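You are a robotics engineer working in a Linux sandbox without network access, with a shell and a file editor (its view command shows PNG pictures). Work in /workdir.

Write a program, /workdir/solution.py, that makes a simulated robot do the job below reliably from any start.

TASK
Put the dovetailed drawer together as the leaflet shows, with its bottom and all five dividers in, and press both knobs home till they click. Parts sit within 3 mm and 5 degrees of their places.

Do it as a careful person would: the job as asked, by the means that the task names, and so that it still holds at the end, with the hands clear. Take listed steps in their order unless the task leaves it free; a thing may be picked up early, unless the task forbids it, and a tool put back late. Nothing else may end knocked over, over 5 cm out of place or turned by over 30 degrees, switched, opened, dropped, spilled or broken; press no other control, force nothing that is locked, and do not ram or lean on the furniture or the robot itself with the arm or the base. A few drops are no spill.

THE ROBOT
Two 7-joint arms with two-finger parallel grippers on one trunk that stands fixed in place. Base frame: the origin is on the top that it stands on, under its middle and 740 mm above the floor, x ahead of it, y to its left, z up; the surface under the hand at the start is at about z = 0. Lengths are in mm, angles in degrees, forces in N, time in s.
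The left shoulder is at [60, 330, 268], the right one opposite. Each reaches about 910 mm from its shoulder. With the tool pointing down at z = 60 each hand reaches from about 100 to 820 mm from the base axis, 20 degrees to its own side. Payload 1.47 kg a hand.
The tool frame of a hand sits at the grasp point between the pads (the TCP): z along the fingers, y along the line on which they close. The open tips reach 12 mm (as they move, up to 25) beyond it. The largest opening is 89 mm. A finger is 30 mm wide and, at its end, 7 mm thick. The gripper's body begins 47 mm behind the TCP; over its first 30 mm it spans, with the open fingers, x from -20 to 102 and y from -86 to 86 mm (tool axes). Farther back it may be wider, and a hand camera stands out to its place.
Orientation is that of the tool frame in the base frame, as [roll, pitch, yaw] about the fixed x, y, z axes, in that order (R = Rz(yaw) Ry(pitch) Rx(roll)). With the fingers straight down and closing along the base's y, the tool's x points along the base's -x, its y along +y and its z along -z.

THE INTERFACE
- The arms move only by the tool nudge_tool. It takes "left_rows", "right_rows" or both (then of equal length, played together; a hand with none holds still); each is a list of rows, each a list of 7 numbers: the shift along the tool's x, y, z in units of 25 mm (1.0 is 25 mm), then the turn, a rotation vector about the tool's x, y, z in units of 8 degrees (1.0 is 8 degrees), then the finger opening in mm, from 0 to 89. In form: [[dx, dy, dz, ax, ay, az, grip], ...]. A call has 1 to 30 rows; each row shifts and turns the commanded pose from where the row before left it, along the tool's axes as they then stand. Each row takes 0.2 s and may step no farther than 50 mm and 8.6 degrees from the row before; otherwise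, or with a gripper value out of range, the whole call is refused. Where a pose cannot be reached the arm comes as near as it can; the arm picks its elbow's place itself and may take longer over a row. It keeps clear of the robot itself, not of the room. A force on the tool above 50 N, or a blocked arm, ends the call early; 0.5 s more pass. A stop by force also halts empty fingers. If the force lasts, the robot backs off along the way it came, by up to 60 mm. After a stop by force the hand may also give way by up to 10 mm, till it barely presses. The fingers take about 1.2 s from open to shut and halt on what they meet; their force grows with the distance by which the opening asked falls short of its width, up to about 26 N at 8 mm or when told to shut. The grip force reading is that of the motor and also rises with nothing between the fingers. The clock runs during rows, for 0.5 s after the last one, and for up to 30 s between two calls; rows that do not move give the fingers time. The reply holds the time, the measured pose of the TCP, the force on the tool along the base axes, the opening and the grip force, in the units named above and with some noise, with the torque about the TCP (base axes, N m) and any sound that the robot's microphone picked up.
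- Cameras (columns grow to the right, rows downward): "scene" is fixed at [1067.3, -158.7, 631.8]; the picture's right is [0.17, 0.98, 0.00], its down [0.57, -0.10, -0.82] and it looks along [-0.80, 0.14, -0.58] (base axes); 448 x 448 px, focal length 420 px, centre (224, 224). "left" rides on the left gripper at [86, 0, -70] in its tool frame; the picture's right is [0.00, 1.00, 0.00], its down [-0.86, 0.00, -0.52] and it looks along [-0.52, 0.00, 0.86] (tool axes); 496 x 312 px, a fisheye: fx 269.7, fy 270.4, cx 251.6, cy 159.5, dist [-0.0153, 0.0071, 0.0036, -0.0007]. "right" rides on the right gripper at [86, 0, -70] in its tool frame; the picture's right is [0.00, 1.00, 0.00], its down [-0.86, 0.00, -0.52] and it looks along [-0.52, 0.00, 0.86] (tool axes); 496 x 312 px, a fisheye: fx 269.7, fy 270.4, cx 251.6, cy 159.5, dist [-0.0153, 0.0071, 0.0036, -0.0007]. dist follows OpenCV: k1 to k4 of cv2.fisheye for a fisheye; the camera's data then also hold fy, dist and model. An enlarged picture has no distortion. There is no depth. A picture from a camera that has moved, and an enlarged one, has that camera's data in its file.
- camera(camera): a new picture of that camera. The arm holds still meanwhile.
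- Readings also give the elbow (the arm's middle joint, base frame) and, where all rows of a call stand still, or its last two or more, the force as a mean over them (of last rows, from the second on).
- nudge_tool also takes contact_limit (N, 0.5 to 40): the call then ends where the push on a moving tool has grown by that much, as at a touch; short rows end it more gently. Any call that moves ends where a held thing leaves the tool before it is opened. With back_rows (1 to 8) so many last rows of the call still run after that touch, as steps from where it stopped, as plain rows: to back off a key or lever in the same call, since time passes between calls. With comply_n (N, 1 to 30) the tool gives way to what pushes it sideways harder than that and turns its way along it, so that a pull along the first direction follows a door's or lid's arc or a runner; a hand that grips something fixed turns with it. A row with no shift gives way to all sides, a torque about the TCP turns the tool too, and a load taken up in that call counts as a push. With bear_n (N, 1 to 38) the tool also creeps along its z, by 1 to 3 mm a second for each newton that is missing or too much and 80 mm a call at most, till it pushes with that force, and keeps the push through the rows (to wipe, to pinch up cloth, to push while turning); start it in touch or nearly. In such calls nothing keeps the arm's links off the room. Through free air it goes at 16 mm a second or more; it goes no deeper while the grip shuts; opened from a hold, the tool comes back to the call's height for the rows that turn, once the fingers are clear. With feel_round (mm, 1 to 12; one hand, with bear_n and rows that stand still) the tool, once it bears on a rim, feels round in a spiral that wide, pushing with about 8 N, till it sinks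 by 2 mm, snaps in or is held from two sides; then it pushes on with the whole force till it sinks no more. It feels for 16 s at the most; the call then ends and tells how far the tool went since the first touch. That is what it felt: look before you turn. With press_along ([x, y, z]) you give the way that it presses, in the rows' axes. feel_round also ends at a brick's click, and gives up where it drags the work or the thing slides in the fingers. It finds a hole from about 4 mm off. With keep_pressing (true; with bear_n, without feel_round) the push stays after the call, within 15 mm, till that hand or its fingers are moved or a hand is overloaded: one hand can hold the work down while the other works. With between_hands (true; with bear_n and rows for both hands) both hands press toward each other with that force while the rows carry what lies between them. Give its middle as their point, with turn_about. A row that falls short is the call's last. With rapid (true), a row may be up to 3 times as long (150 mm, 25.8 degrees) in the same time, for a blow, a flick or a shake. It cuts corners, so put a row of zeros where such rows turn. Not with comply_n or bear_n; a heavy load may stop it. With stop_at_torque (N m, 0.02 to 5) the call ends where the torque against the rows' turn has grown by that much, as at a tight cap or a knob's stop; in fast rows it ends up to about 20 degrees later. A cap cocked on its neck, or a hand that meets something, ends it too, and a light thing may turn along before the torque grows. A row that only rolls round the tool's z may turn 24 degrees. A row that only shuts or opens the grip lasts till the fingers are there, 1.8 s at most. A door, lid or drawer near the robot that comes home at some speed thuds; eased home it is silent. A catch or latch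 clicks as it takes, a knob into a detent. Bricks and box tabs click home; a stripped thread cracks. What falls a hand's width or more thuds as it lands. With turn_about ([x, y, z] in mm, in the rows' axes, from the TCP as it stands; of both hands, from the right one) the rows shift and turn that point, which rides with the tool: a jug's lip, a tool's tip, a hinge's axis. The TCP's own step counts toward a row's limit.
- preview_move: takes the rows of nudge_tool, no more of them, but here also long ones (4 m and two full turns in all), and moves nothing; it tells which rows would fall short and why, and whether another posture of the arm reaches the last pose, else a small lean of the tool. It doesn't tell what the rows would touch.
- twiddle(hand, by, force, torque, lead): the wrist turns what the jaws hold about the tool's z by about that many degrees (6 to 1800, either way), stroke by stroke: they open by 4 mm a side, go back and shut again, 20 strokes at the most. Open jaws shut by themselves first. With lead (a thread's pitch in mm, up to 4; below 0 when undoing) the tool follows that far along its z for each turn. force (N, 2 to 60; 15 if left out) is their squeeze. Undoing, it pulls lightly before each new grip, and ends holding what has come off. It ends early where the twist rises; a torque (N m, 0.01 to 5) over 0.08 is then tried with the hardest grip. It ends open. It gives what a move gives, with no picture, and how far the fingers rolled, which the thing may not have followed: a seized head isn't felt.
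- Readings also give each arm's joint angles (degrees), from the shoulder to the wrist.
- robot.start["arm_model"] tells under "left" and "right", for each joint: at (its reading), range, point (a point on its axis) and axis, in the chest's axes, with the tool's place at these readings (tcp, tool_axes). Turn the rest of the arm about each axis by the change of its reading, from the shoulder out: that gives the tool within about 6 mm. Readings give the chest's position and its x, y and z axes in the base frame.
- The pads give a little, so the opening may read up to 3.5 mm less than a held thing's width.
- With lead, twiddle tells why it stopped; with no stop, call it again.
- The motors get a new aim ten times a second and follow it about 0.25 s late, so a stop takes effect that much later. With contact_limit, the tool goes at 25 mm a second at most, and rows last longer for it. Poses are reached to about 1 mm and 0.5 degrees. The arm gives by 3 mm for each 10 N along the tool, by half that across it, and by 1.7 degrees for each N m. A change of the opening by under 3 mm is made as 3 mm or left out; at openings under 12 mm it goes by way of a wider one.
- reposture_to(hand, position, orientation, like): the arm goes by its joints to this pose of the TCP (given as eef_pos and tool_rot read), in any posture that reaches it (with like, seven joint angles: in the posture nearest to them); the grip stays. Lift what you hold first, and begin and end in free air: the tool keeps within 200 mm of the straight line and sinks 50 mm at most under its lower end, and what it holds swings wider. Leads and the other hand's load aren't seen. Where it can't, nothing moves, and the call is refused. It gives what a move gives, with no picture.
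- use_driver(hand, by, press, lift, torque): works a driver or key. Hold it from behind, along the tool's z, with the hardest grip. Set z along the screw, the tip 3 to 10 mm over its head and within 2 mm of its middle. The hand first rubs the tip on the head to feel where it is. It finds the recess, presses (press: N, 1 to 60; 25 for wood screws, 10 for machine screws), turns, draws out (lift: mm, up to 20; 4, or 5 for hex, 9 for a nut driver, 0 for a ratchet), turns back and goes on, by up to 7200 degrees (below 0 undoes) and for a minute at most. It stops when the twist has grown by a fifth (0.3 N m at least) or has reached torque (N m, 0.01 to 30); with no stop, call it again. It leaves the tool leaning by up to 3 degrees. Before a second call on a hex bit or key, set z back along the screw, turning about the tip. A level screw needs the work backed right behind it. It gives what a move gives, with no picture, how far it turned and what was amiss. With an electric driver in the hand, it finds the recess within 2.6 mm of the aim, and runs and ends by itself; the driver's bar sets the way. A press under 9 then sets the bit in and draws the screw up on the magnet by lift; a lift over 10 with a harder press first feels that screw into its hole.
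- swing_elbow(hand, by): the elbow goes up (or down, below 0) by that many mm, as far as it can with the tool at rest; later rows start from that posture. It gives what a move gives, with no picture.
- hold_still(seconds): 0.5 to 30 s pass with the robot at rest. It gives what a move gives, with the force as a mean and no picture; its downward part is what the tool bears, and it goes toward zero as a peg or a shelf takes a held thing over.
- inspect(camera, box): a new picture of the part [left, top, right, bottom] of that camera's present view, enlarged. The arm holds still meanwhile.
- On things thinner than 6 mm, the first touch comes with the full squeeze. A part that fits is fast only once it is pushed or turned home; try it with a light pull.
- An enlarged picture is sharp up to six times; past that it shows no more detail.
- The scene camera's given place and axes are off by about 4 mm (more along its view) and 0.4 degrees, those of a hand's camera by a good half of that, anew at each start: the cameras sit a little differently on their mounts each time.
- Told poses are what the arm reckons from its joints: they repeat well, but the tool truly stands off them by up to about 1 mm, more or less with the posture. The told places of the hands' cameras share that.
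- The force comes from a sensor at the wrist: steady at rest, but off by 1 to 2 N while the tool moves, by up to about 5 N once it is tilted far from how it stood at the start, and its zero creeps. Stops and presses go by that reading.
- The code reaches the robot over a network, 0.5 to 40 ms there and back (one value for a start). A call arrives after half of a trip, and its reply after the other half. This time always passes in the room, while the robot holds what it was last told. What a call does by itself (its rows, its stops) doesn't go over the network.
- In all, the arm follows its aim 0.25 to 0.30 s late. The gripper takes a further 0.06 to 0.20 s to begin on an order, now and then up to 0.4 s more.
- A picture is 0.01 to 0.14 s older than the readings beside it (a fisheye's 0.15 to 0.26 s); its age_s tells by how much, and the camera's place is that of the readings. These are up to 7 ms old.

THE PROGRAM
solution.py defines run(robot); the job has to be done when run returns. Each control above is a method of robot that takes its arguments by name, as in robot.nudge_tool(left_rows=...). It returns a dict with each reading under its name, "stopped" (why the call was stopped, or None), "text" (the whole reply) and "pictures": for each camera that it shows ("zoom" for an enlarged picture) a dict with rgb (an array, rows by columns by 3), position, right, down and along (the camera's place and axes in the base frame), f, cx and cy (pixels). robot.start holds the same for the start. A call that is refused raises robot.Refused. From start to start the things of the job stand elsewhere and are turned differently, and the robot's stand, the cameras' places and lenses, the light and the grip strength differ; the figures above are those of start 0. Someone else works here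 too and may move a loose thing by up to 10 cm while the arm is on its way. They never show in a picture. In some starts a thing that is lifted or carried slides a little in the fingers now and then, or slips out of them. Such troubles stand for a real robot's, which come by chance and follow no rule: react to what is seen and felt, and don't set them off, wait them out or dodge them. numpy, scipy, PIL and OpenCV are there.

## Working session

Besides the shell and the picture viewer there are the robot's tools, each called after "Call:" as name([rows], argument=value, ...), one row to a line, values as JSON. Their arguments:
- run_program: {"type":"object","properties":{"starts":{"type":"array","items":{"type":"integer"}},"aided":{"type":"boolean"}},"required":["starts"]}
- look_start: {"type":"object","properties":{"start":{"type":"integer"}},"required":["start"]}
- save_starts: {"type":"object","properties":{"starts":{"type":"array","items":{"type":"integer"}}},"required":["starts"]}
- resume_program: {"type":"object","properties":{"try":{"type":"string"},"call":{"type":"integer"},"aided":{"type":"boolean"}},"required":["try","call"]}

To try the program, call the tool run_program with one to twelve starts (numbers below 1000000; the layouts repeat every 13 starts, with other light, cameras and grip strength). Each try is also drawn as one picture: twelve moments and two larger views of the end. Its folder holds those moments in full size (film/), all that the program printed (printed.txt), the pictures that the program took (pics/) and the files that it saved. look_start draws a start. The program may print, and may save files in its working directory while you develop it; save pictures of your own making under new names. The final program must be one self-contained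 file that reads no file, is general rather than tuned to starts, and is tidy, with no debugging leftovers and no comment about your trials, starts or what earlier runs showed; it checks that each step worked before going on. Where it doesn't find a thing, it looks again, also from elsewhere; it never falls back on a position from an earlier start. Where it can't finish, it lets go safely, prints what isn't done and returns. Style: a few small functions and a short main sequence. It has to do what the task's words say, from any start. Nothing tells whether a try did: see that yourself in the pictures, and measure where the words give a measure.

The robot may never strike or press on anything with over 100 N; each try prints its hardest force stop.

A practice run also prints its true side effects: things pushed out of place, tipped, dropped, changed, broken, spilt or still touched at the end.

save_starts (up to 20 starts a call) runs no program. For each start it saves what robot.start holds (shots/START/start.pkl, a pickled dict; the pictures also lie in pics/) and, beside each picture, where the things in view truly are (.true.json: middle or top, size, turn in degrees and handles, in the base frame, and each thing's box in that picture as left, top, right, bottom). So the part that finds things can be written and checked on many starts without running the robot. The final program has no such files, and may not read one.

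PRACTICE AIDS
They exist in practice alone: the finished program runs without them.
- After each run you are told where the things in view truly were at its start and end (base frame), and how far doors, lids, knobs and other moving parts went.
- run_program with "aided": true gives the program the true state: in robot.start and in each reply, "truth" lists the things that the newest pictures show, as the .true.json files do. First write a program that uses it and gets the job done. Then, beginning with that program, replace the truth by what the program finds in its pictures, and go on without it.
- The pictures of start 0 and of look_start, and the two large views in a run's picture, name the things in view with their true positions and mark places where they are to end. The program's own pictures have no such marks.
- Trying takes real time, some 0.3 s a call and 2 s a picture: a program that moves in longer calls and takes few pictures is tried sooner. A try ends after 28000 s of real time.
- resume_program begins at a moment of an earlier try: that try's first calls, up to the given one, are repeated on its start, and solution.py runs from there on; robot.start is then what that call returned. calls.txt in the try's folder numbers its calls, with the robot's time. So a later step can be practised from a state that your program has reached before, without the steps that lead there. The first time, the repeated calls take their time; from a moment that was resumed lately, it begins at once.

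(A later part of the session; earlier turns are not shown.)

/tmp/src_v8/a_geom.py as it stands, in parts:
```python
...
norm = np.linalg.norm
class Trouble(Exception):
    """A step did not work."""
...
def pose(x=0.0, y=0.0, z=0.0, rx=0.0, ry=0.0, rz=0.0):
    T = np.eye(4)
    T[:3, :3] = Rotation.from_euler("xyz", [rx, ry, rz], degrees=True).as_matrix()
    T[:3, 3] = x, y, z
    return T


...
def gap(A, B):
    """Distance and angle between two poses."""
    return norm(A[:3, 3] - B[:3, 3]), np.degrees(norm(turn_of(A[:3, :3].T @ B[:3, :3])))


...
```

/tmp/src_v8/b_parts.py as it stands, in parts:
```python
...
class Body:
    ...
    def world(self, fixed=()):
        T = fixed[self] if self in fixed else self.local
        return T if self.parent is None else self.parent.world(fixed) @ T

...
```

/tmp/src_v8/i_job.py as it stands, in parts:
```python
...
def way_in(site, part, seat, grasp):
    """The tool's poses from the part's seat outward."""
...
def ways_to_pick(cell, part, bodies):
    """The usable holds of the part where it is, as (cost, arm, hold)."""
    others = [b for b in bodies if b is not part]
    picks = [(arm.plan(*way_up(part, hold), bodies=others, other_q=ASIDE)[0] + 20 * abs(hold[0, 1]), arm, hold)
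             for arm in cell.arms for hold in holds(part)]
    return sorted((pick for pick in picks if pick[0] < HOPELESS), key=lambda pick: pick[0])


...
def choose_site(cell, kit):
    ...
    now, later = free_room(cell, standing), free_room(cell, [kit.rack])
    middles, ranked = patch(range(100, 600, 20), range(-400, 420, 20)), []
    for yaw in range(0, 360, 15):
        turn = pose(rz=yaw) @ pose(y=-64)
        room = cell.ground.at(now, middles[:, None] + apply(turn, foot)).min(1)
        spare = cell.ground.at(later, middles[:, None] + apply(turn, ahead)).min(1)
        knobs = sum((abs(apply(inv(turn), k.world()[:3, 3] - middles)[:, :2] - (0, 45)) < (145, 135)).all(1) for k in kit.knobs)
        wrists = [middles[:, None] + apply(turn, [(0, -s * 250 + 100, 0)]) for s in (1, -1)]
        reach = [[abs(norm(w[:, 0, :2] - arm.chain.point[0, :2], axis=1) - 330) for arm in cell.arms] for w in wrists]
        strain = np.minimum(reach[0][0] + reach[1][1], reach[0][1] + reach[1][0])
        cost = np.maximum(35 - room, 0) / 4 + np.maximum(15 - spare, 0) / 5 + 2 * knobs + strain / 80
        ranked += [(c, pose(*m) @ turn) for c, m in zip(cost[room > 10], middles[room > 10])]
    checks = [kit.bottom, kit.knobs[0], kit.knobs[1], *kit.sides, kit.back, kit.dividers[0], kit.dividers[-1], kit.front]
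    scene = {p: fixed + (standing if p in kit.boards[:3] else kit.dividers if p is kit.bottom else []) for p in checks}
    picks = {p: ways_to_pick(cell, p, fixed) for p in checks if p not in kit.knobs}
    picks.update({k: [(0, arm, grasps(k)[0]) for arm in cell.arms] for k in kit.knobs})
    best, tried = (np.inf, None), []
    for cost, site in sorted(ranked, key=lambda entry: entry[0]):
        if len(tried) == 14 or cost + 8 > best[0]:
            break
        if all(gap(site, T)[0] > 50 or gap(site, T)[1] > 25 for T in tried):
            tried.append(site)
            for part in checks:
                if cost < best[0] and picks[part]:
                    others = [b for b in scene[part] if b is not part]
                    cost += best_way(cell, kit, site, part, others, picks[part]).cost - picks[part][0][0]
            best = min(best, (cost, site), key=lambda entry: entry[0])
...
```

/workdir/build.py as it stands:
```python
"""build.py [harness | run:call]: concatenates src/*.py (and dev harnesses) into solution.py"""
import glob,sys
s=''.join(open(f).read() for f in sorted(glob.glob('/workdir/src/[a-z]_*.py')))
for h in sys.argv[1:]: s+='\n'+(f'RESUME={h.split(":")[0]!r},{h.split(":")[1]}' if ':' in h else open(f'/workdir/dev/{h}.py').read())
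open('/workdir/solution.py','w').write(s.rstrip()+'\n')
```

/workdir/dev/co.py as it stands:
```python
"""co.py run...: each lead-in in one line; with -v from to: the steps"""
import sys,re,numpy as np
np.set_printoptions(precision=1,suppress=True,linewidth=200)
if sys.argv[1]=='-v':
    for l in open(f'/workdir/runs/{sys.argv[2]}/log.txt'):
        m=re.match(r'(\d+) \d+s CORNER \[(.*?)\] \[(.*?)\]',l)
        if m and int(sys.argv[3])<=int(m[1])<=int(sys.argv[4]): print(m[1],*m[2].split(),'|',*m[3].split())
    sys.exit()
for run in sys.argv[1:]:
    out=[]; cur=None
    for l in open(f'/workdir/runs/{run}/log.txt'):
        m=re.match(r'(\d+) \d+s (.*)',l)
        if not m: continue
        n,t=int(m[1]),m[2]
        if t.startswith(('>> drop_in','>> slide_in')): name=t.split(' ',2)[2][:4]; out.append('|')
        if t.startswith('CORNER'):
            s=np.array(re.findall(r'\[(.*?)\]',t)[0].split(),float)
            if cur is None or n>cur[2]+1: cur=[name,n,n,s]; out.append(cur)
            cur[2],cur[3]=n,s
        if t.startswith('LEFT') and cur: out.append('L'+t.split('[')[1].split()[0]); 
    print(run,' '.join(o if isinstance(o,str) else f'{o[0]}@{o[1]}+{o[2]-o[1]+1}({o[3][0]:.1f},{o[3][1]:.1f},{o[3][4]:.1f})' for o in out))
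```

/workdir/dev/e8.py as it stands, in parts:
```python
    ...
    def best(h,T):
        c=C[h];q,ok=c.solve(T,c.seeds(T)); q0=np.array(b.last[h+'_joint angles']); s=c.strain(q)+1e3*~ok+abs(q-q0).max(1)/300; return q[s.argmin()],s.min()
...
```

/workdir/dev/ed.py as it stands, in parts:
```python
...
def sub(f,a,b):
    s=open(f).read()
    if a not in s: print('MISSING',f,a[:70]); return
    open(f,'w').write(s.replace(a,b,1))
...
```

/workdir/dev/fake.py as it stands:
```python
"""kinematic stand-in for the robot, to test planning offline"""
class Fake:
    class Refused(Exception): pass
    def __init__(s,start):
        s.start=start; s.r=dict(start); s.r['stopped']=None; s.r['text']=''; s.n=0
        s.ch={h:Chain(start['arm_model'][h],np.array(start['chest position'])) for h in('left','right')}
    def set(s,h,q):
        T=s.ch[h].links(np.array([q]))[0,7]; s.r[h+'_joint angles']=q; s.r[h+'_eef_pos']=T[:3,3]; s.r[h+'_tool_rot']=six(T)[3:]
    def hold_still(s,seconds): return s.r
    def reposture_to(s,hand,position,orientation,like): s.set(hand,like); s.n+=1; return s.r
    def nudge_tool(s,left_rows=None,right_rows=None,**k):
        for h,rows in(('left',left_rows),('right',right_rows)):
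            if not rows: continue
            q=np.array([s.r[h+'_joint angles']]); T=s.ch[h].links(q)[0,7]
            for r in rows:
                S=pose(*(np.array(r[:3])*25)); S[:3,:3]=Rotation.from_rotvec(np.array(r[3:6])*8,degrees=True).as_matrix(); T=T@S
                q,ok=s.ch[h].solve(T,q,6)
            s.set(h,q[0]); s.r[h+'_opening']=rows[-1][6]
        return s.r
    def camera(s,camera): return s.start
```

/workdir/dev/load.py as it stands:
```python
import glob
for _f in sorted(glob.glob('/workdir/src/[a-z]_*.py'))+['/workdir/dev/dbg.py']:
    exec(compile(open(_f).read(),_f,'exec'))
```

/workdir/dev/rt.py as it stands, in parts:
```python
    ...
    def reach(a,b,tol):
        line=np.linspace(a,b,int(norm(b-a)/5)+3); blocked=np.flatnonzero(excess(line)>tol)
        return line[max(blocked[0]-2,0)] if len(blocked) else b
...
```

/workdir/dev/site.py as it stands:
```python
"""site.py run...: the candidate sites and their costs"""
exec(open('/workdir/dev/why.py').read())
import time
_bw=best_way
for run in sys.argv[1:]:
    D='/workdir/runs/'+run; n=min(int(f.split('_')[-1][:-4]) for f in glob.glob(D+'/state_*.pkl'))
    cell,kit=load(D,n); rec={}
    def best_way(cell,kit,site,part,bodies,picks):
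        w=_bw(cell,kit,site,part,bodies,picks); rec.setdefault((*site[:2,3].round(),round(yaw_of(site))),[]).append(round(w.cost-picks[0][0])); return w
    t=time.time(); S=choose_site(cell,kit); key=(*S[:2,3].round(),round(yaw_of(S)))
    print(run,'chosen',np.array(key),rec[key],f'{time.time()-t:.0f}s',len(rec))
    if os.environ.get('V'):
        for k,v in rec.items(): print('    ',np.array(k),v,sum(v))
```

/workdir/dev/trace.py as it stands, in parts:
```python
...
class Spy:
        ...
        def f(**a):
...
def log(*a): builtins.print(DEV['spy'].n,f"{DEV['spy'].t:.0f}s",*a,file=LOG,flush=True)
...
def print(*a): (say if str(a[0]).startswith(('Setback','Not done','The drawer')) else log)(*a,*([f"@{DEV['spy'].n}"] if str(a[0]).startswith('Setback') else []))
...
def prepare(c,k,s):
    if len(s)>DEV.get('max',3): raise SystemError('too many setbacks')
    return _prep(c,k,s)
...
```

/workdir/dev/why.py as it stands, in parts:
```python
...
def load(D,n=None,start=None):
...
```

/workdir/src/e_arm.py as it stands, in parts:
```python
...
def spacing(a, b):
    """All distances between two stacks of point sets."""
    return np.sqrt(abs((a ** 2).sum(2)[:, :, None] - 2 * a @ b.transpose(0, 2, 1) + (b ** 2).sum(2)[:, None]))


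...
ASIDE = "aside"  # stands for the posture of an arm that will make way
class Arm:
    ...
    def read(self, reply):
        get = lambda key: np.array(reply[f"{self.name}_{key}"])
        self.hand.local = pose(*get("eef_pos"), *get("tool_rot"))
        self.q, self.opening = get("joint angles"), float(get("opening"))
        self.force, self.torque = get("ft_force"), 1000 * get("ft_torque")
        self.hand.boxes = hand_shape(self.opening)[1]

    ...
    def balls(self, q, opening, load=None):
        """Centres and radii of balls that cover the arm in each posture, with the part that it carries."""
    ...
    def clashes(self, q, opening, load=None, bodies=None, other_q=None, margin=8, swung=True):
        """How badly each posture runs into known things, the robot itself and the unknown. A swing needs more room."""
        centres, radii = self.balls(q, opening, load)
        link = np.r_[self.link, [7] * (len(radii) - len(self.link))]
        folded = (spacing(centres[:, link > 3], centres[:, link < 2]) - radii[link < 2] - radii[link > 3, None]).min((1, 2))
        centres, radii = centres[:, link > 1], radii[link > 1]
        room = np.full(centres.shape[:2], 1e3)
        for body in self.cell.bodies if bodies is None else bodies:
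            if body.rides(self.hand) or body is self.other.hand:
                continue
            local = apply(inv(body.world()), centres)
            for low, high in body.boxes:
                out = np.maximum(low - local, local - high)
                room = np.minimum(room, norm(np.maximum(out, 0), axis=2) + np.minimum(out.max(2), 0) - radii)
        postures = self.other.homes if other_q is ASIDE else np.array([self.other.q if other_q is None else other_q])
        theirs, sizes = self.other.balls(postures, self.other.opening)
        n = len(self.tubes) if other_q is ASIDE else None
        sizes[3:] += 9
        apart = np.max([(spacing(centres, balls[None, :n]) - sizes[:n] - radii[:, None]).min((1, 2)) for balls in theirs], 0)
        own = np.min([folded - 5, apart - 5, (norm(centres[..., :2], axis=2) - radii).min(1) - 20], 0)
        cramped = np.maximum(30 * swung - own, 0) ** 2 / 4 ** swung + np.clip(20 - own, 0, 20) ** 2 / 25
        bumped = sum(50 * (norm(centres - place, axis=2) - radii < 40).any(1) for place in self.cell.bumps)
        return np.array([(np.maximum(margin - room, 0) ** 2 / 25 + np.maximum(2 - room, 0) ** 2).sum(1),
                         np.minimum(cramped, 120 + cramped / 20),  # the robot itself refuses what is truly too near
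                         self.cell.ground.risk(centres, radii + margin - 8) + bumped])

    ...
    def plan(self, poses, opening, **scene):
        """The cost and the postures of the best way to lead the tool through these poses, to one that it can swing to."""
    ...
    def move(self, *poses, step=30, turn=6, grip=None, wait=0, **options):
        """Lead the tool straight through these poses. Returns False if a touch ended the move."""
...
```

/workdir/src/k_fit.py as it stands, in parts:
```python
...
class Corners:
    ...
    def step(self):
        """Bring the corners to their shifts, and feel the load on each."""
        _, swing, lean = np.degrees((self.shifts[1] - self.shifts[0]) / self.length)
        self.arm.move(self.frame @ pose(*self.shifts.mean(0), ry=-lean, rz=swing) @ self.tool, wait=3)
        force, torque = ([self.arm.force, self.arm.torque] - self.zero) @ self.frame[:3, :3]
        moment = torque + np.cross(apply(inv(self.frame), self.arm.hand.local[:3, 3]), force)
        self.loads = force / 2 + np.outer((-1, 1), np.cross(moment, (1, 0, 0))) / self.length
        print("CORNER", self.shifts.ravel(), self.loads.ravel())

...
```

```bash
cd /workdir; python3 dev/fl.py 039_start102 300 560 | cut -c1-260; python3 dev/fl.py 039_start100 452 700 | cut -c1-260; python3 dev/co.py -v 039_start102 362 383 | cut -c1-90;  python3 dev/co.py -v 039_start102 498 556 | cut -c1-90 | sed -n '1p;17,60p'
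```

```text
301 F20/3v bot .67[-0.8 0 -0.5]0.2/93
306 F21/3v bot .73[-1 0.3 -0.4]0.2/93
318 F22/1v fro 1[0.7 1.1 0.5]0.1 ls .82[1 -0.4 0.5]-0.3 rs .99[-0.1 -0.2 0.5]0.6
330 F23/5v fro .88[0.2 -0.1 -0]-0.1/130 ls .49[1.6 -1.9 1.8]-2.0/38 rs .56[-0.5 0 1.3]0.9/38 bot .82[-2.2 -0.6 -1.2]0.5/40
337 F24/5v fro 1[-1.5 0.2 -0.1]-0.2/130 ls .65[1.9 0.8 0.9]-0.9/38 rs .77[-0.1 1.2 1.4]0.5/38 bot .74[-2.8 -1.6 -2.5]1.1/40
346 F27/6v fro .96[-1.5 -0.5 0.1]0.1/130 ls .55[1.1 1 0.9]-0.7/38 rs .60[-0.4 1.4 0.7]0.6/38 bot .75[-7.3 -0.5 -1]0.1/39
356 F28/6v fro .93[-1.5 -0.7 0.2]0.1/130 ls .49[0.7 1.1 0.7]-0.6/38 rs .58[-0.4 1.4 0.8]0.6/38 bot .76[-7 0.2 -1.5]0.1/38
446 Setback: the bottom does not go in @446
446 >> stand_clear
449 >> slide_in_bottom bottom
455 F29/1v fro 1[0.8 0.9 0.4]-0.0 ls .83[0.8 -1.2 0.4]0.0 rs .97[0.3 -1.2 0.4]0.3
468 F30/5v fro .90[-1.3 -0.3 -0.1]-0.3/129 ls .42[1.1 1 -0]-0.7/38 rs .81[-1 1.1 0.8]0.5/38 bot .81[-1.6 -0.8 0]1.0/40
475 F33/5v fro 1[-1.3 -0.6 -0.2]0.0/129 ls .85[-0.9 0.9 1]0.1/38 rs .87[-0.5 1.3 0.9]0.7/38 bot .87[-1.3 -0.3 2.4]0.7/40
484 F34/6v fro .96[-1.5 -0.1 -0.1]0.1/129 ls .91[-0.4 1 0.8]-0.1/38 rs .83[-0.2 1.5 0.4]0.6/38 bot .84[-1.7 0.5 1.8]0.4/38
494 F35/6v fro .97[-1.5 0 -0]0.2/129 ls .91[-0.5 1 0.8]-0.0/38 rs .89[0.1 1.4 0.2]0.6/38 bot .82[-1.1 -0.4 0.6]0.4/38
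452 >> slide_in_bottom bottom
454 REFUSED reposture_to it found no way there; nothing moved [-24.9 -33.3 4.4 131.3 -84.4 -14.1 117.7] [-50.9 -40.9 -1.1 108 -59.9 23 78.4] left [-20.2 -
462 F28/1v fro .75[-0.6 -0.7 -1.5]-0.7/89 ls .77[-0.8 -0.5 1.5]-1.0/1 rs .88[-1.9 0.1 1.5]-0.3/1
475 F29/6v fro .91[0.4 0.7 0.1]-0.9/129 ls .61[2.3 -1.5 2.7]-2.0/38 rs .68[0 0.2 1]-0.4/38 bot .83[2.3 -0.9 1.1]1.7/40
483 F30/6v fro .91[0.3 -0.4 0.1]-0.2/129 ls .77[-0.7 0.4 1]-0.2/38 rs .76[0.2 0.3 1.1]-0.6/38 bot .84[1.2 -0.7 -1.4]1.4/40
492 F31/6v fro .93[0.5 0.9 0.4]0.2/129 ls .86[-0.1 0 1]-0.3/38 rs .79[1.8 0 1]-0.7/38 bot .86[0.2 -1.5 -2.1]0.0/38
502 F32/6v fro .93[0.3 1.1 0.6]0.3/129 ls .87[-0.1 0 1.1]-0.5/38 rs .76[2.5 0.2 1.6]-0.9/38 bot .87[0.4 -0.9 -1.7]0.4/38
590 Setback: the bottom does not go in @590
590 >> stand_clear
590 REFUSED reposture_to it found no way there; nothing moved [-25.5 -46 5.9 142.5 -76.1 -0.7 114.9] [-3.3 -52.5 8.8 163.8 -114.2 -56 172.4] left [12 -31.
599 >> slide_in_bottom bottom
599 REFUSED reposture_to it found no way there; nothing moved [-14.9 -38.3 -7.2 118.2 43.2 63.9 -16] [-69.3 -32.8 -0.4 99.8 -0.1 110.1 0.4] left [-20.1 -3
610 F33/1v fro 1[-0.2 -0.7 0.1]0.2 ls .80[-0.2 -0.1 0.1]-0.1 rs .93[-0.7 0 0.1]0.5
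623 F34/6v fro .96[0.4 1.2 0]-0.1/130 ls .81[2.7 -1.2 0.4]-0.8/38 rs .71[1.2 -0.4 1.8]0.3/38 bot .84[0.9 -1.2 1.2]0.3/40
631 F35/6v fro .97[0.3 1.8 -0]-0.0/130 ls .79[3.3 -1.3 0.5]-1.0/38 rs .70[1.9 -0.3 1.7]0.3/38 bot .84[0.7 -1.1 1.9]0.3/40
640 F36/6v fro .93[0.8 1.6 -0.7]0.2/130 ls .81[1.8 -1 0.4]-0.6/38 rs .65[2.4 -0.6 1.4]0.4/38 bot .82[0.1 -0.3 2.3]-0.3/38
651 F37/6v fro .79[0.6 1.8 -1.2]0.1/130 ls .86[1.9 -0.9 0.1]-0.7/38 rs .69[2.9 -0.6 1.2]0.4/38 bot .85[1 -0.7 2.2]0.2/38
362 3.6 0.6 0. 3.6 0.6 0. | -0.2 0.1 -0.4 -0.2 0. 0.7
363 3.6 0.6 -1. 3.6 0.6 0. | -0.1 0.1 -0.1 -0.1 0.1 0.3
364 3.6 0.6 -2. 3.6 0.6 0. | -0.1 0.1 -0.4 -0.1 0.1 0.5
365 3.6 0.6 -3. 3.6 0.6 0. | -0.1 0. -0.2 -0.1 0. 0.8
366 3.6 0.6 -4. 3.6 0.6 0. | -0.1 0. -0.1 -0.1 -0. 0.5
367 3.6 0.6 -5. 3.6 0.6 0. | -0.2 -0. -0.5 -0.2 -0.2 0.9
368 3.6 0.6 -6. 3.6 0.6 0. | -0.1 0.2 -0.4 -0.1 0. 0.4
369 3.6 0.6 -7. 3.6 0.6 0. | -0. 0. -0.1 -0. -0.2 0.2
370 3.6 0.6 -8. 3.6 0.6 0. | 0. -0. 0.1 0. -0.1 0.1
371 3.6 0.6 -9. 3.6 0.6 0. | -0.1 0.1 -0.2 -0.1 -0. 0.3
372 3.6 0.6 -10. 3.6 0.6 0. | -0.1 0.1 -0.2 -0.1 0. 0.5
373 3.6 0.6 -11. 3.6 0.6 0. | 0.1 0. 0.4 0.1 -0.1 -0.2
374 3.6 0.6 -12. 3.6 0.6 0. | -0.1 -0.1 -0.3 -0.1 -0.2 0.4
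375 3.6 0.6 -13. 3.6 0.6 0. | 0. 0.1 0. 0. -0. 0.1
376 3.6 0.6 -14. 3.6 0.6 0. | -0. 0. 0. -0. -0.2 0.3
377 3.6 0.6 -15. 3.6 0.6 0. | -0. -0. -0.1 -0. -0.1 0.
378 3.6 0.6 -16. 3.6 0.6 0. | 0. 0.2 0.2 0. 0. 0.2
379 2.6 0.6 -16. 2.6 0.6 0. | -0. 0.1 0.2 -0. -0. 0.2
380 1.5 0.6 -16. 1.5 0.6 0. | -0.1 0.1 -0.2 -0.1 -0.1 0.6
381 0.4 0.6 -16. 0.4 0.6 0. | -0. -0. -0. -0. -0.2 0.3
382 -0.6 0.6 -16. -0.6 0.6 0. | -0. 0.2 0.1 -0. 0. 0.2
383 -1.7 0.6 -16. -1.7 0.6 0. | 0.1 0. 0.4 0.1 -0.1 -0.
498 3. 0.6 0. 3. 0.6 0. | 0. 0.1 0. 0. 0.1 -0.1
514 3. 0.6 -16. 3. 0.6 0. | -0. 0.5 -0.2 -0. 0.2 -0.
515 2.1 0.6 -16. 2.1 0.6 0. | 0. 0.5 0. 0. 0.2 -0.2
516 1.3 0.6 -16. 1.3 0.6 0. | 0. 0.5 0. 0. 0.2 -0.3
517 0.4 0.6 -16. 0.4 0.6 0. | 0. 0.4 -0.1 0. 0.1 -0.2
518 -0.4 0.6 -16. -0.4 0.6 0. | 0.1 0.5 0.1 0.1 0.2 -0.5
519 -1.2 0.6 -16. -1.2 0.6 0. | 0. 0.6 -0. 0. 0.2 -0.4
520 -2.1 0.6 -16. -2.1 0.6 0. | -0.1 0.4 -0.8 -0.1 0.1 -0.1
521 -2.1 0.6 -16. -2.1 0.6 0. | -0.1 0.5 -0.3 -0.1 0.2 0.
522 -2.1 0.6 -16. -2.1 0.6 -1. | -0.1 0.6 -0.4 -0.1 0.2 -0.1
523 -2.1 0.6 -16. -2.1 0.6 -2. | 0.1 0.4 0.4 0.1 0.1 -0.3
524 -2.1 0.6 -16. -2.1 0.6 -3. | 0.2 0.6 0.2 0.2 0.2 -0.8
525 -2.1 0.6 -16. -2.1 0.6 -4. | 0. 0.4 0.2 0. 0.1 -0.2
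526 -2.1 0.6 -16. -2.1 0.6 -5. | -0. 0.7 0.1 -0. 0.1 1.4
527 -2.1 0.6 -16. -2.1 0.6 -2.5 | 0. 0.7 0.2 0. 0.1 -0.1
528 -2.1 0.6 -16. -2.1 1.9 -2.5 | 0.1 0.3 0.1 0.1 0. -0.2
529 -2.1 0.6 -16. -2.1 1.9 -3.5 | -0. 0.6 -0.1 -0. 0.2 -0.2
530 -2.1 0.6 -16. -2.1 1.9 -4.5 | -0.1 0.3 -0.2 -0.1 0. 0.1
531 -2.1 0.6 -16. -2.1 1.9 -5.5 | -0.1 0.3 0.3 -0.1 -0.1 1.7
532 -2.1 0.6 -16. -2.1 1.9 -3. | -0.1 0.6 0. -0.1 0.1 0.1
533 -2.1 0.6 -16. -2.1 -0.7 -3. | -0.1 0.8 -0.7 -0.1 0.2 -0.
534 -2.1 0.6 -16. -2.1 -0.7 -4. | 0. 0.7 -0.3 0. 0.3 -0.2
535 -2.1 0.6 -16. -2.1 -0.7 -5. | -0. 0.4 -0.4 -0. 0. 1.7
536 -2.1 0.6 -16. -2.1 -0.7 -2.5 | -0. 0.6 -0.1 -0. 0.3 -0.1
537 -3.1 0.6 -16. -3.1 1.2 -2.5 | 0. 0.6 -0. 0. 0.1 0.1
538 -3.1 0.6 -16. -3.1 1.2 -3.5 | -0.1 0.4 -0.3 -0.1 0. 0.2
539 -3.1 0.6 -16. -3.1 1.2 -4.5 | 0. 0.3 -0.2 0. 0.1 -0.3
540 -3.1 0.6 -16. -3.1 1.2 -5.5 | -0.1 0.4 -0.2 -0.1 0.1 -0.1
541 -3.1 0.6 -16. -3.1 1.2 -6.5 | 0.1 0.4 0.1 0.1 0. -0.4
542 -3.1 0.6 -16. -3.1 1.2 -7.5 | -0.1 0.4 -0.4 -0.1 0.1 0.
543 -3.1 0.6 -16. -3.1 1.2 -8.5 | -0.1 0.9 -0.5 -0.1 0.2 -0.
544 -3.1 0.6 -16. -3.1 1.2 -9.5 | -0. 0.5 -0.4 -0. 0.2 0.
545 -3.1 0.6 -16. -3.1 1.2 -10.5 | -0.1 0.6 -0. -0.1 0.1 -0.1
546 -3.1 0.6 -16. -3.1 1.2 -11.5 | -0.1 0.7 0.3 -0.1 0.1 0.
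547 -3.1 0.6 -16. -3.1 1.2 -12.5 | -0. 0.5 -0.3 -0. 0.4 0.
548 -3.1 0.6 -16. -3.1 1.2 -13.5 | -0. 0.7 -0. -0. 0.5 -0.4
549 -3.1 0.6 -16. -3.1 1.2 -14.5 | 0.1 0.4 -0. 0.1 0.5 -0.3
550 -3.1 0.6 -16. -3.1 1.2 -15.5 | -0.1 0.6 -0.5 -0.1 0.7 0.1
551 -3.1 0.6 -16. -3.1 1.2 -16.5 | 0. 0.4 0.2 0. 0.6 -0.2
552 -2.4 0.8 -16.5 -2.4 1.4 -16.5 | -0.1 0.5 -0.1 -0.1 0.7 0.
553 -1.7 1. -16.5 -1.7 1.7 -16.5 | -0. 0.4 0.1 -0. 0.5 -0.4
554 -1.2 1.1 -16.5 -1.2 1.9 -16.5 | 0.1 0.4 0.3 0.1 0.6 -0.6
555 -0.8 1.3 -16.5 -0.8 2.2 -16.5 | -0. 0.3 0. -0. 0.4 -0.1
```

```bash
cd /workdir; cat > /tmp/t2.py <<'E'
exec(open('/workdir/dev/why.py').read())
for run,n in (('039_start100',289),('039_start102',None)):
    D='/workdir/runs/'+run
    if n is None: n=sorted(int(f.split('_')[-1][:-4]) for f in glob.glob(D+'/state_*.pkl'))[3]
    cell,kit=load(D,n)
    def folded(arm,q):
        c,r=arm.balls(q,5); link=np.r_[arm.link,[7]*(len(r)-len(arm.link))]
        D=spacing(c[:,link>3],c[:,link<2])-r[link<2]-r[link>3,None]
        return D.min((1,2))
    part=kit.bottom
    bodies=[b for b in cell.bodies if b is not part]
    way=best_way(cell,kit,kit.drawer.world(),part,bodies,ways_to_pick(cell,part,bodies))
    print(way.cost,way.picker.name,way.arm.name,kit.drawer.world()[:3,3])
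    cost,path=way.arm.plan(way_in(kit.drawer.world(),part,way.seat,way.grasp),11,bodies=bodies,other_q=ASIDE)
    print(cost); print(np.c_[path,folded(way.arm,path)])
E
python3 /tmp/t2.py
```

```text
4.840680463415563 left left [ 315. -140.    0.]
4.689823345693288
[[ 10.  -5.  44. 150. 130.  24. -54.  76.]
 [ 12. -19.  41. 158. 119.  29. -37.  44.]
 [ 16. -32.  34. 165. 107.  34. -24.  25.]
 [ 19. -44.  27. 170.  93.  39. -12.  17.]
 [ 19. -58.  19. 175.  77.  46.  -1.  17.]
 [ 18. -58.  19. 171.  74.  47.   3.  34.]
 [ 18. -58.  19. 168.  72.  49.   7.  47.]]
1.7080780731948704 left left [ 335. -124.    1.]
1.550992052231827
[[  7.  -5.  43. 151. 124.  26. -51.  73.]
 [  7. -19.  40. 158. 113.  33. -37.  45.]
 [ 10. -31.  33. 164. 102.  39. -26.  29.]
 [ 11. -43.  26. 169.  90.  44. -16.  24.]
 [ 10. -54.  18. 172.  76.  52.  -7.  29.]
 [ 10. -55.  18. 169.  74.  53.  -3.  42.]
 [  9. -55.  19. 166.  72.  54.   1.  55.]]
```

```bash
cd /workdir; cat dev/ed.py; python3 - <<'E'
exec(open('/workdir/dev/ed.py').read())
sub('e_arm','own = np.min([folded - 5, apart - 5,','own = np.min([folded - (5 if swung else 20), apart - 5,')
sub('k_fit','''        self.arm.move(self.frame @ pose(*self.shifts.mean(0), ry=-lean, rz=swing) @ self.tool, wait=3)
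''','''        T = self.frame @ pose(*self.shifts.mean(0), ry=-lean, rz=swing) @ self.tool
        if not self.arm.move(T, wait=3) or gap(T, self.arm.hand.local)[0] > 3.5:
            self.arm.refused.append(self.arm.q)
            raise Trouble(f"the {self.arm.name} arm does not follow")
''')
E
python3 build.py trace; (python3 dev/site.py 039_start100 039_start102 039_start95 039_start96 039_start97 039_start98 039_start99 > /tmp/s1.txt 2>&1 &  python3 dev/site.py 039_start101 039_start103 039_start104 039_start105 039_start106 038_start85 > /tmp/s2.txt 2>&1; wait); cat /tmp/s1.txt /tmp/s2.txt
```

```text
"""editing helpers that warn instead of stopping"""
def sub(f,a,b):
    s=open(f).read()
    if a not in s: print('MISSING',f,a[:70]); return
    open(f,'w').write(s.replace(a,b,1))
def cut(f,a,b,new):
    s=open(f).read()
    if a not in s or (b and b not in s[s.index(a):]): print('MISSING',f,a[:70]); return
    i=s.index(a); j=s.index(b,i) if b else len(s); open(f,'w').write(s[:i]+new+s[j:])
039_start100 chosen [ 317. -142.   15.] [3, 3, 0, 0, 0, 0, 0, 0, 0] 7s 1
039_start102 chosen [ 337. -122.   15.] [2, 1, 0, 0, 0, 0, 0, 0, 0] 44s 10
039_start95 chosen [260.   4. 180.] [2, 1, 3, 0, 1, 0, 0, 0, 0] 13s 5
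039_start96 chosen [ 357. -122.   15.] [1, 1, 0, 0, 0, 0, 0, 0, 0] 11s 3
039_start97 chosen [ 263.  -38. -165.] [2, 1, 3, 0, 2, 0, 0, 0, 0] 15s 5
039_start98 chosen [320.  24. 180.] [3, 0, 1, 1, 0, 0, 0, 0, 0] 8s 1
039_start99 chosen [360.  76.   0.] [1, 1, 0, 0, 0, 0, 0, 0, 0] 10s 2
039_start101 chosen [380.  24. 180.] [6, 0, 0, 0, 0, 0, 0, 0, 0] 18s 2
039_start103 chosen [303. -82. -15.] [2, 6, 1, 0, 0, 0, 0, 0, 0] 6s 1
039_start104 chosen [ 340. -136.  180.] [1, 0, 2, 0, 0, 0, 0, 0, 0] 20s 11
039_start105 chosen [ 380. -124.    0.] [1, 0, 0, 0, 0, 0, 0, 0, 0] 17s 3
039_start106 chosen [320. -36. 180.] [1, 0, 2, 0, 0, 0, 0, 0, 0] 13s 2
038_start85 chosen [320.  24. 180.] [2, 0, 1, 1, 0, 0, 0, 0, 0] 7s 1Traceback (most recent call last):
  File "<stdin>", line 2, in <module>
  File "<string>", line 3, in sub
FileNotFoundError: [Errno 2] No such file or directory: 'e_arm'
```

```bash
cd /workdir; cat > /tmp/t3.py <<'E'
# how far does the hand lag its aim during the lead-in, in past runs?
import re,glob,numpy as np
from scipy.spatial.transform import Rotation
for f in sorted(glob.glob('/workdir/runs/03[89]_*/log.txt')):
    L=open(f).read().split('\n'); worst=[]
    prev=None
    for i,l in enumerate(L):
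        m=re.match(r'(\d+) \d+s CORNER \[(.*?)\] \[(.*?)\]',l)
        if m:
            loads=np.array(m[3].split(),float).reshape(2,3); worst.append(np.linalg.norm(loads.sum(0)))
    if worst: print(f.split('/')[-2],len(worst),np.sort(worst)[-3:].round(1))
E
python3 /tmp/t3.py
```

```text
038_start82 201 [1.9 2.2 2.3]
038_start83 202 [1.6 1.7 1.7]
038_start84 204 [1.7 1.7 2.9]
038_start85 173 [1.7 1.9 2.3]
038_start86 202 [1.1 1.3 1.5]
038_start87 200 [1.8 1.9 2.1]
038_start88 209 [1.5 1.5 1.9]
038_start89 220 [2.2 2.3 2.4]
038_start90 206 [1.5 1.6 1.7]
038_start92 213 [1.8 1.8 3. ]
038_start93 207 [1.7 1.9 2.1]
039_start100 263 [ 8.9  9.4 13.6]
039_start101 168 [1.5 1.8 2.1]
039_start102 138 [2.1 2.4 2.4]
039_start104 74 [1.  1.1 1.1]
039_start95 76 [1.1 1.6 1.8]
039_start96 80 [1.  1.1 1.9]
039_start97 108 [1.2 1.3 1.4]
039_start98 138 [1.8 1.9 2. ]
039_start99 122 [1.7 2.  2.6]
```

```bash
cd /workdir; python3 - <<'E'
exec(open('/workdir/dev/ed.py').read())
sub('src/e_arm.py','own = np.min([folded - 5, apart - 5,','own = np.min([folded - (5 if swung else 20), apart - 5,')
sub('src/k_fit.py','''        self.arm.move(self.frame @ pose(*self.shifts.mean(0), ry=-lean, rz=swing) @ self.tool, wait=3)
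''','''        T = self.frame @ pose(*self.shifts.mean(0), ry=-lean, rz=swing) @ self.tool
        if not self.arm.move(T, wait=3) or gap(T, self.arm.hand.local)[0] > 4:
            self.arm.refused.append(self.arm.q)
            raise Trouble(f"the {self.arm.name} arm does not follow")
''')
E
python3 build.py trace; (python3 dev/site.py 039_start100 039_start102 039_start95 039_start96 039_start97 039_start98 039_start99 > /tmp/s1.txt 2>&1 &  python3 dev/site.py 039_start101 039_start103 039_start104 039_start105 039_start106 038_start85 > /tmp/s2.txt 2>&1; wait); cat /tmp/s1.txt /tmp/s2.txt
```

```text
039_start100 chosen [ 317. -142.   15.] [5, 3, 0, 0, 0, 0, 0, 0, 0] 7s 1
039_start102 chosen [ 337. -122.   15.] [5, 1, 0, 0, 0, 0, 0, 0, 0] 64s 10
039_start95 chosen [320. -64.   0.] [1, 1, 0, 0, 0, 0, 0, 0, 0] 28s 8
039_start96 chosen [ 357. -122.   15.] [1, 1, 0, 0, 0, 0, 0, 0, 0] 11s 3
039_start97 chosen [ 263.  -38. -165.] [2, 2, 3, 0, 2, 0, 0, 0, 0] 29s 6
039_start98 chosen [320.  24. 180.] [3, 0, 1, 1, 0, 0, 0, 0, 0] 4s 1
039_start99 chosen [360.  76.   0.] [1, 1, 0, 0, 0, 0, 0, 0, 0] 4s 2
039_start101 chosen [380.  24. 180.] [6, 0, 0, 0, 0, 0, 0, 0, 0] 15s 2
039_start103 chosen [337.  42. 165.] [6, 0, 0, 0, 0, 0, 0, 0, 1] 5s 2
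039_start104 chosen [ 340. -136.  180.] [1, 0, 2, 0, 0, 0, 0, 0, 0] 19s 11
039_start105 chosen [ 380. -124.    0.] [1, 0, 0, 0, 0, 0, 0, 0, 0] 9s 3
039_start106 chosen [320. -36. 180.] [1, 0, 2, 0, 0, 0, 0, 0, 0] 13s 2
038_start85 chosen [320.  24. 180.] [2, 0, 1, 1, 0, 0, 0, 0, 0] 8s 1
```

```bash
cd /workdir; python3 /tmp/t2.py
```

```text
4.752984375313604 left left [ 315. -140.    0.]
4.602127257591329
[[  -2.   15.   39.  162.  -36.  -39.   85.   83.]
 [ -13.    4.   42.  164.  -55.  -40.  101.   65.]
 [ -19.   -7.   39.  165.  -73.  -45.  118.   65.]
 [ -22.  -17.   34.  164.  -87.  -51.  130.   62.]
 [ -24.  -24.   28.  164.  -98.  -58.  138.   66.]
 [ -23.  -27.   29.  159. -101.  -60.  146.   81.]
 [ -23.  -29.   30.  155. -103.  -62.  153.   96.]]
4.713174231596362 left left [ 335. -124.    1.]
4.556088210633319
[[  14.   13.   15.  158.  -51.  -42.   96.  127.]
 [   8.    5.   14.  161.  -64.  -42.  106.  115.]
 [   3.   -3.   11.  162.  -80.  -43.  118.  108.]
 [   0.  -10.    7.  161.  -94.  -46.  129.  104.]
 [  -3.  -17.    4.  160. -106.  -51.  139.  106.]
 [  -2.  -19.    6.  156. -109.  -52.  147.  118.]
 [  -2.  -21.    8.  151. -111.  -53.  155.  131.]]
```

```bash
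cd /workdir; python3 - <<'E'
exec(open('/workdir/dev/ed.py').read())
sub('src/i_job.py','reach = [[abs(norm(w[:, 0, :2] - arm.chain.point[0, :2], axis=1) - 330) for arm in cell.arms] for w in wrists]','reach = [[(norm(w[:, 0, :2] - arm.chain.point[0, :2], axis=1) - 350) ** 2 for arm in cell.arms] for w in wrists]')
sub('src/i_job.py','2 * knobs + strain / 80','2 * knobs + strain / 6000')
sub('src/i_job.py','cost + 8 > best[0]','cost + 5 > best[0]')
E
python3 build.py trace; (V=1 python3 dev/site.py 039_start100 039_start102 039_start95 039_start96 039_start97 039_start98 039_start99 > /tmp/s1.txt 2>&1 &  V=1 python3 dev/site.py 039_start101 039_start103 039_start104 039_start105 039_start106 038_start85 > /tmp/s2.txt 2>&1; wait); cat /tmp/s1.txt /tmp/s2.txt
```

```text
039_start100 chosen [ 340. -144.    0.] [1, 2, 0, 0, 1, 0, 0, 0, 0] 6s 1
     [ 340. -144.    0.] [1, 2, 0, 0, 1, 0, 0, 0, 0] 4
039_start102 chosen [ 320. -104.    0.] [1, 4, 0, 0, 1, 0, 0, 0, 0] 15s 3
     [262. -77.  75.] [300, 67, 300, 0, 0, 0, 0, 0, 0] 667
     [ 283.    2. -165.] [7, 1, 2, 41, 1, 0, 0, 0, 0] 52
     [ 320. -104.    0.] [1, 4, 0, 0, 1, 0, 0, 0, 0] 6
039_start95 chosen [ 243.    2. -165.] [4, 2, 3, 0, 2, 0, 0, 0, 0] 41s 14
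     [282. -37.  75.] [300, 300, 2, 0, 0, 0, 0, 0, 0] 602
     [262.  37. 105.] [300, 50, 300] 650
     [303. -62. -15.] [2, 10, 1, 0, 0, 0, 0, 0, 0] 13
     [320.   4. 180.] [300] 300
     [ 320. -124.    0.] [1, 10, 0, 0, 0, 0, 0, 0, 0] 11
     [228. -35. -30.] [58] 58
     [145.  48. -60.] [300] 300
     [215. 132. 120.] [300] 300
     [ 98. 143. -75.] [300] 300
     [ 243.    2. -165.] [4, 2, 3, 0, 2, 0, 0, 0, 0] 11
     [ 263. -102.  -15.] [21] 21
     [ 178.   -3. -105.] [300] 300
     [342. -37.  75.] [300] 300
     [255.  92. 120.] [300] 300
039_start96 chosen [ 340. -144.    0.] [1, 2, 0, 0, 1, 0, 0, 0, 0] 17s 4
     [ 255. -132.   60.] [300, 174, 300, 5, 0, 0, 0, 0, 0] 779
     [ 155.  -75. -135.] [300, 141, 300, 0, 0, 1, 0, 0, 0] 742
     [360. -16. 180.] [300, 0, 1, 16, 0, 0, 0, 0, 0] 317
     [ 340. -144.    0.] [1, 2, 0, 0, 1, 0, 0, 0, 0] 4
039_start97 chosen [ 340. -164.    0.] [1, 3, 0, 0, 0, 0, 0, 0, 0] 42s 8
     [ 255. -132.   60.] [300, 177, 300, 0, 0, 0, 0, 0, 0] 777
     [262. -77.  75.] [300, 64, 300, 0, 0, 0, 0, 0, 0] 664
     [ 175.  -55. -135.] [300, 1, 300, 1, 196] 798
     [ 228.  -45. -150.] [5, 1, 4, 1, 5, 0, 0, 1, 0] 17
     [ 323.  -18. -165.] [134] 134
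     [ 360. -104.    0.] [1, 0, 0, 0, 6, 0, 0, 0, 0] 7
     [322. -77.  75.] [300] 300
     [ 340. -164.    0.] [1, 3, 0, 0, 0, 0, 0, 0, 0] 4
039_start98 chosen [320.  24. 180.] [3, 0, 1, 1, 0, 0, 0, 0, 0] 4s 1
     [320.  24. 180.] [3, 0, 1, 1, 0, 0, 0, 0, 0] 5
039_start99 chosen [360.  76.   0.] [1, 1, 0, 0, 0, 0, 0, 0, 0] 4s 2
     [360. 204. 180.] [9, 0, 1, 0, 0, 0, 0, 0, 0] 10
     [360.  76.   0.] [1, 1, 0, 0, 0, 0, 0, 0, 0] 2
039_start101 chosen [380.  24. 180.] [6, 0, 0, 0, 0, 0, 0, 0, 0] 29s 7
     [380.  24. 180.] [6, 0, 0, 0, 0, 0, 0, 0, 0] 6
     [ 255. -132.   60.] [300] 300
     [ 323.   22. -165.] [40] 40
     [ 175.  -55. -135.] [300] 300
     [ 215. -172.   60.] [300] 300
     [ 135. -115. -135.] [300] 300
     [ 248.  -25. -150.] [6] 6
039_start103 chosen [340. -44.   0.] [1, 0, 0, 0, 0, 0, 0, 0, 0] 9s 3
     [303. -82. -15.] [2, 15, 1, 0, 0, 0, 0, 0, 0] 18
     [340.  64. 180.] [4, 0, 1, 1, 0, 0, 0, 0, 164] 170
     [340. -44.   0.] [1, 0, 0, 0, 0, 0, 0, 0, 0] 1
039_start104 chosen [ 323. -158. -165.] [1, 0, 2, 0, 1, 0, 0, 0, 0] 23s 12
     [ 303.  -98. -165.] [1, 1, 3, 0, 2, 0, 0, 0, 0] 7
     [ 208. -145. -150.] [2, 2, 300] 304
     [ 357. -282.   15.] [10] 10
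     [ 305. -245.   45.] [300] 300
     [ 263. -138. -165.] [2, 1, 26] 29
     [ 248.  -85. -150.] [226] 226
     [ 357. -222.   15.] [9] 9
     [ 335. -192.   60.] [300] 300
     [ 365. -245.   45.] [18] 18
     [ 245. -225.   45.] [300] 300
     [ 297. -282.   15.] [12] 12
     [ 323. -158. -165.] [1, 0, 2, 0, 1, 0, 0, 0, 0] 4
039_start105 chosen [ 323.  -58. -165.] [1, 1, 2, 0, 1, 0, 0, 0, 0] 7s 2
     [380.   4. 180.] [300, 0, 0, 0, 0, 0, 0, 0, 0] 300
     [ 323.  -58. -165.] [1, 1, 2, 0, 1, 0, 0, 0, 0] 5
039_start106 chosen [320. -36. 180.] [1, 0, 2, 0, 0, 0, 0, 0, 0] 9s 2
     [320.  24. 180.] [300, 0, 1, 0, 0, 0, 0, 0, 1] 302
     [320. -36. 180.] [1, 0, 2, 0, 0, 0, 0, 0, 0] 3
038_start85 chosen [320.  24. 180.] [2, 0, 1, 1, 0, 0, 0, 0, 0] 5s 1
     [320.  24. 180.] [2, 0, 1, 1, 0, 0, 0, 0, 0] 4
```

```bash
cd /workdir; python3 - <<'E'
exec(open('/workdir/dev/ed.py').read())
sub('src/i_job.py','strain = np.minimum(reach[0][0] + reach[1][1], reach[0][1] + reach[1][0])','strain = np.minimum(reach[0][0] + reach[1][1], reach[0][1] + reach[1][0]) / 6000 + 8 * turn[1, 0] ** 2')
sub('src/i_job.py','2 * knobs + strain / 6000','2 * knobs + strain')
E
python3 build.py trace; (V=1 python3 dev/site.py 039_start100 039_start102 039_start95 039_start96 039_start97 039_start98 039_start99 > /tmp/s1.txt 2>&1 &  V=1 python3 dev/site.py 039_start101 039_start103 039_start104 039_start105 039_start106 038_start85 > /tmp/s2.txt 2>&1; wait); cat /tmp/s1.txt /tmp/s2.txt | grep chosen;  grep -A14 start95 /tmp/s1.txt
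```

```text
039_start100 chosen [ 340. -144.    0.] [1, 2, 0, 0, 1, 0, 0, 0, 0] 4s 1
039_start102 chosen [ 320. -104.    0.] [1, 4, 0, 0, 1, 0, 0, 0, 0] 9s 2
039_start95 chosen [320. -64.   0.] [1, 1, 0, 0, 0, 0, 0, 0, 0] 11s 2
039_start96 chosen [ 340. -144.    0.] [1, 2, 0, 0, 1, 0, 0, 0, 0] 7s 2
039_start97 chosen [340. -36. 180.] [1, 0, 1, 0, 0, 0, 0, 0, 0] 11s 3
039_start98 chosen [320.  24. 180.] [3, 0, 1, 1, 0, 0, 0, 0, 0] 5s 1
039_start99 chosen [360.  76.   0.] [1, 1, 0, 0, 0, 0, 0, 0, 0] 5s 2
039_start101 chosen [380.  24. 180.] [6, 0, 0, 0, 0, 0, 0, 0, 0] 10s 2
039_start103 chosen [340. -64.   0.] [1, 1, 0, 0, 1, 0, 0, 0, 0] 6s 1
039_start104 chosen [ 340. -136.  180.] [1, 0, 2, 0, 0, 0, 0, 0, 0] 8s 5
039_start105 chosen [ 380. -124.    0.] [1, 0, 0, 0, 0, 0, 0, 0, 0] 7s 2
039_start106 chosen [320. -36. 180.] [1, 0, 2, 0, 0, 0, 0, 0, 0] 7s 2
038_start85 chosen [320.  24. 180.] [2, 0, 1, 1, 0, 0, 0, 0, 0] 4s 1
039_start95 chosen [320. -64.   0.] [1, 1, 0, 0, 0, 0, 0, 0, 0] 11s 2
     [320.   4. 180.] [300, 0, 1, 0, 0, 0, 0, 0, 0] 301
     [320. -64.   0.] [1, 1, 0, 0, 0, 0, 0, 0, 0] 2
039_start96 chosen [ 340. -144.    0.] [1, 2, 0, 0, 1, 0, 0, 0, 0] 7s 2
     [360. -16. 180.] [300, 0, 1, 16, 0, 0, 0, 0, 0] 317
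     [ 340. -144.    0.] [1, 2, 0, 0, 1, 0, 0, 0, 0] 4
039_start97 chosen [340. -36. 180.] [1, 0, 1, 0, 0, 0, 0, 0, 0] 11s 3
     [ 263.  -38. -165.] [2, 2, 3, 0, 2, 0, 0, 0, 0] 9
     [ 360. -104.    0.] [1, 0, 0, 0, 6, 0, 0, 0, 0] 7
     [340. -36. 180.] [1, 0, 1, 0, 0, 0, 0, 0, 0] 2
039_start98 chosen [320.  24. 180.] [3, 0, 1, 1, 0, 0, 0, 0, 0] 5s 1
     [320.  24. 180.] [3, 0, 1, 1, 0, 0, 0, 0, 0] 5
039_start99 chosen [360.  76.   0.] [1, 1, 0, 0, 0, 0, 0, 0, 0] 5s 2
     [360. 204. 180.] [9, 0, 1, 0, 0, 0, 0, 0, 0] 10
     [360.  76.   0.] [1, 1, 0, 0, 0, 0, 0, 0, 0] 2
```

```bash
cd /workdir; sed -i "s/DEV.get('max',3)/DEV.get('max',6)/" dev/trace.py; python3 build.py trace; (python3 dev/smoke.py 57 2>&1 | tail -4) & (python3 dev/smoke.py 62 2>&1 | tail -4); wait
```

```text
homes [148. 573.] [ 303. -418.] front:0ll left side:0rr right sid:1rr bottom:1ll back:0rr long divi:0rr long divi:0rr short div:27rr short div:27rr short div:27rr knob:4rr knob:300 knob:0rr knob:3rr The drawer is together, and both knobs are home.
calls 1030 t 0.0
57 site [ 340. -144.    0.    0.   -0.    0.] 81s
homes [148. 573.] [ 303. -418.] knob:1ll front:0ll left side:0ll right sid:2rr bottom:2rr back:0rr long divi:0rr long divi:0rr short div:27rr short div:27rr short div:27rr knob:3ll knob:75ll knob:2ll knob:5ll The drawer is together, and both knobs are home.
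calls 1064 t 0.0
62 site [ 303.4  -38.2    0.     0.    -0.  -165. ] 132s
```

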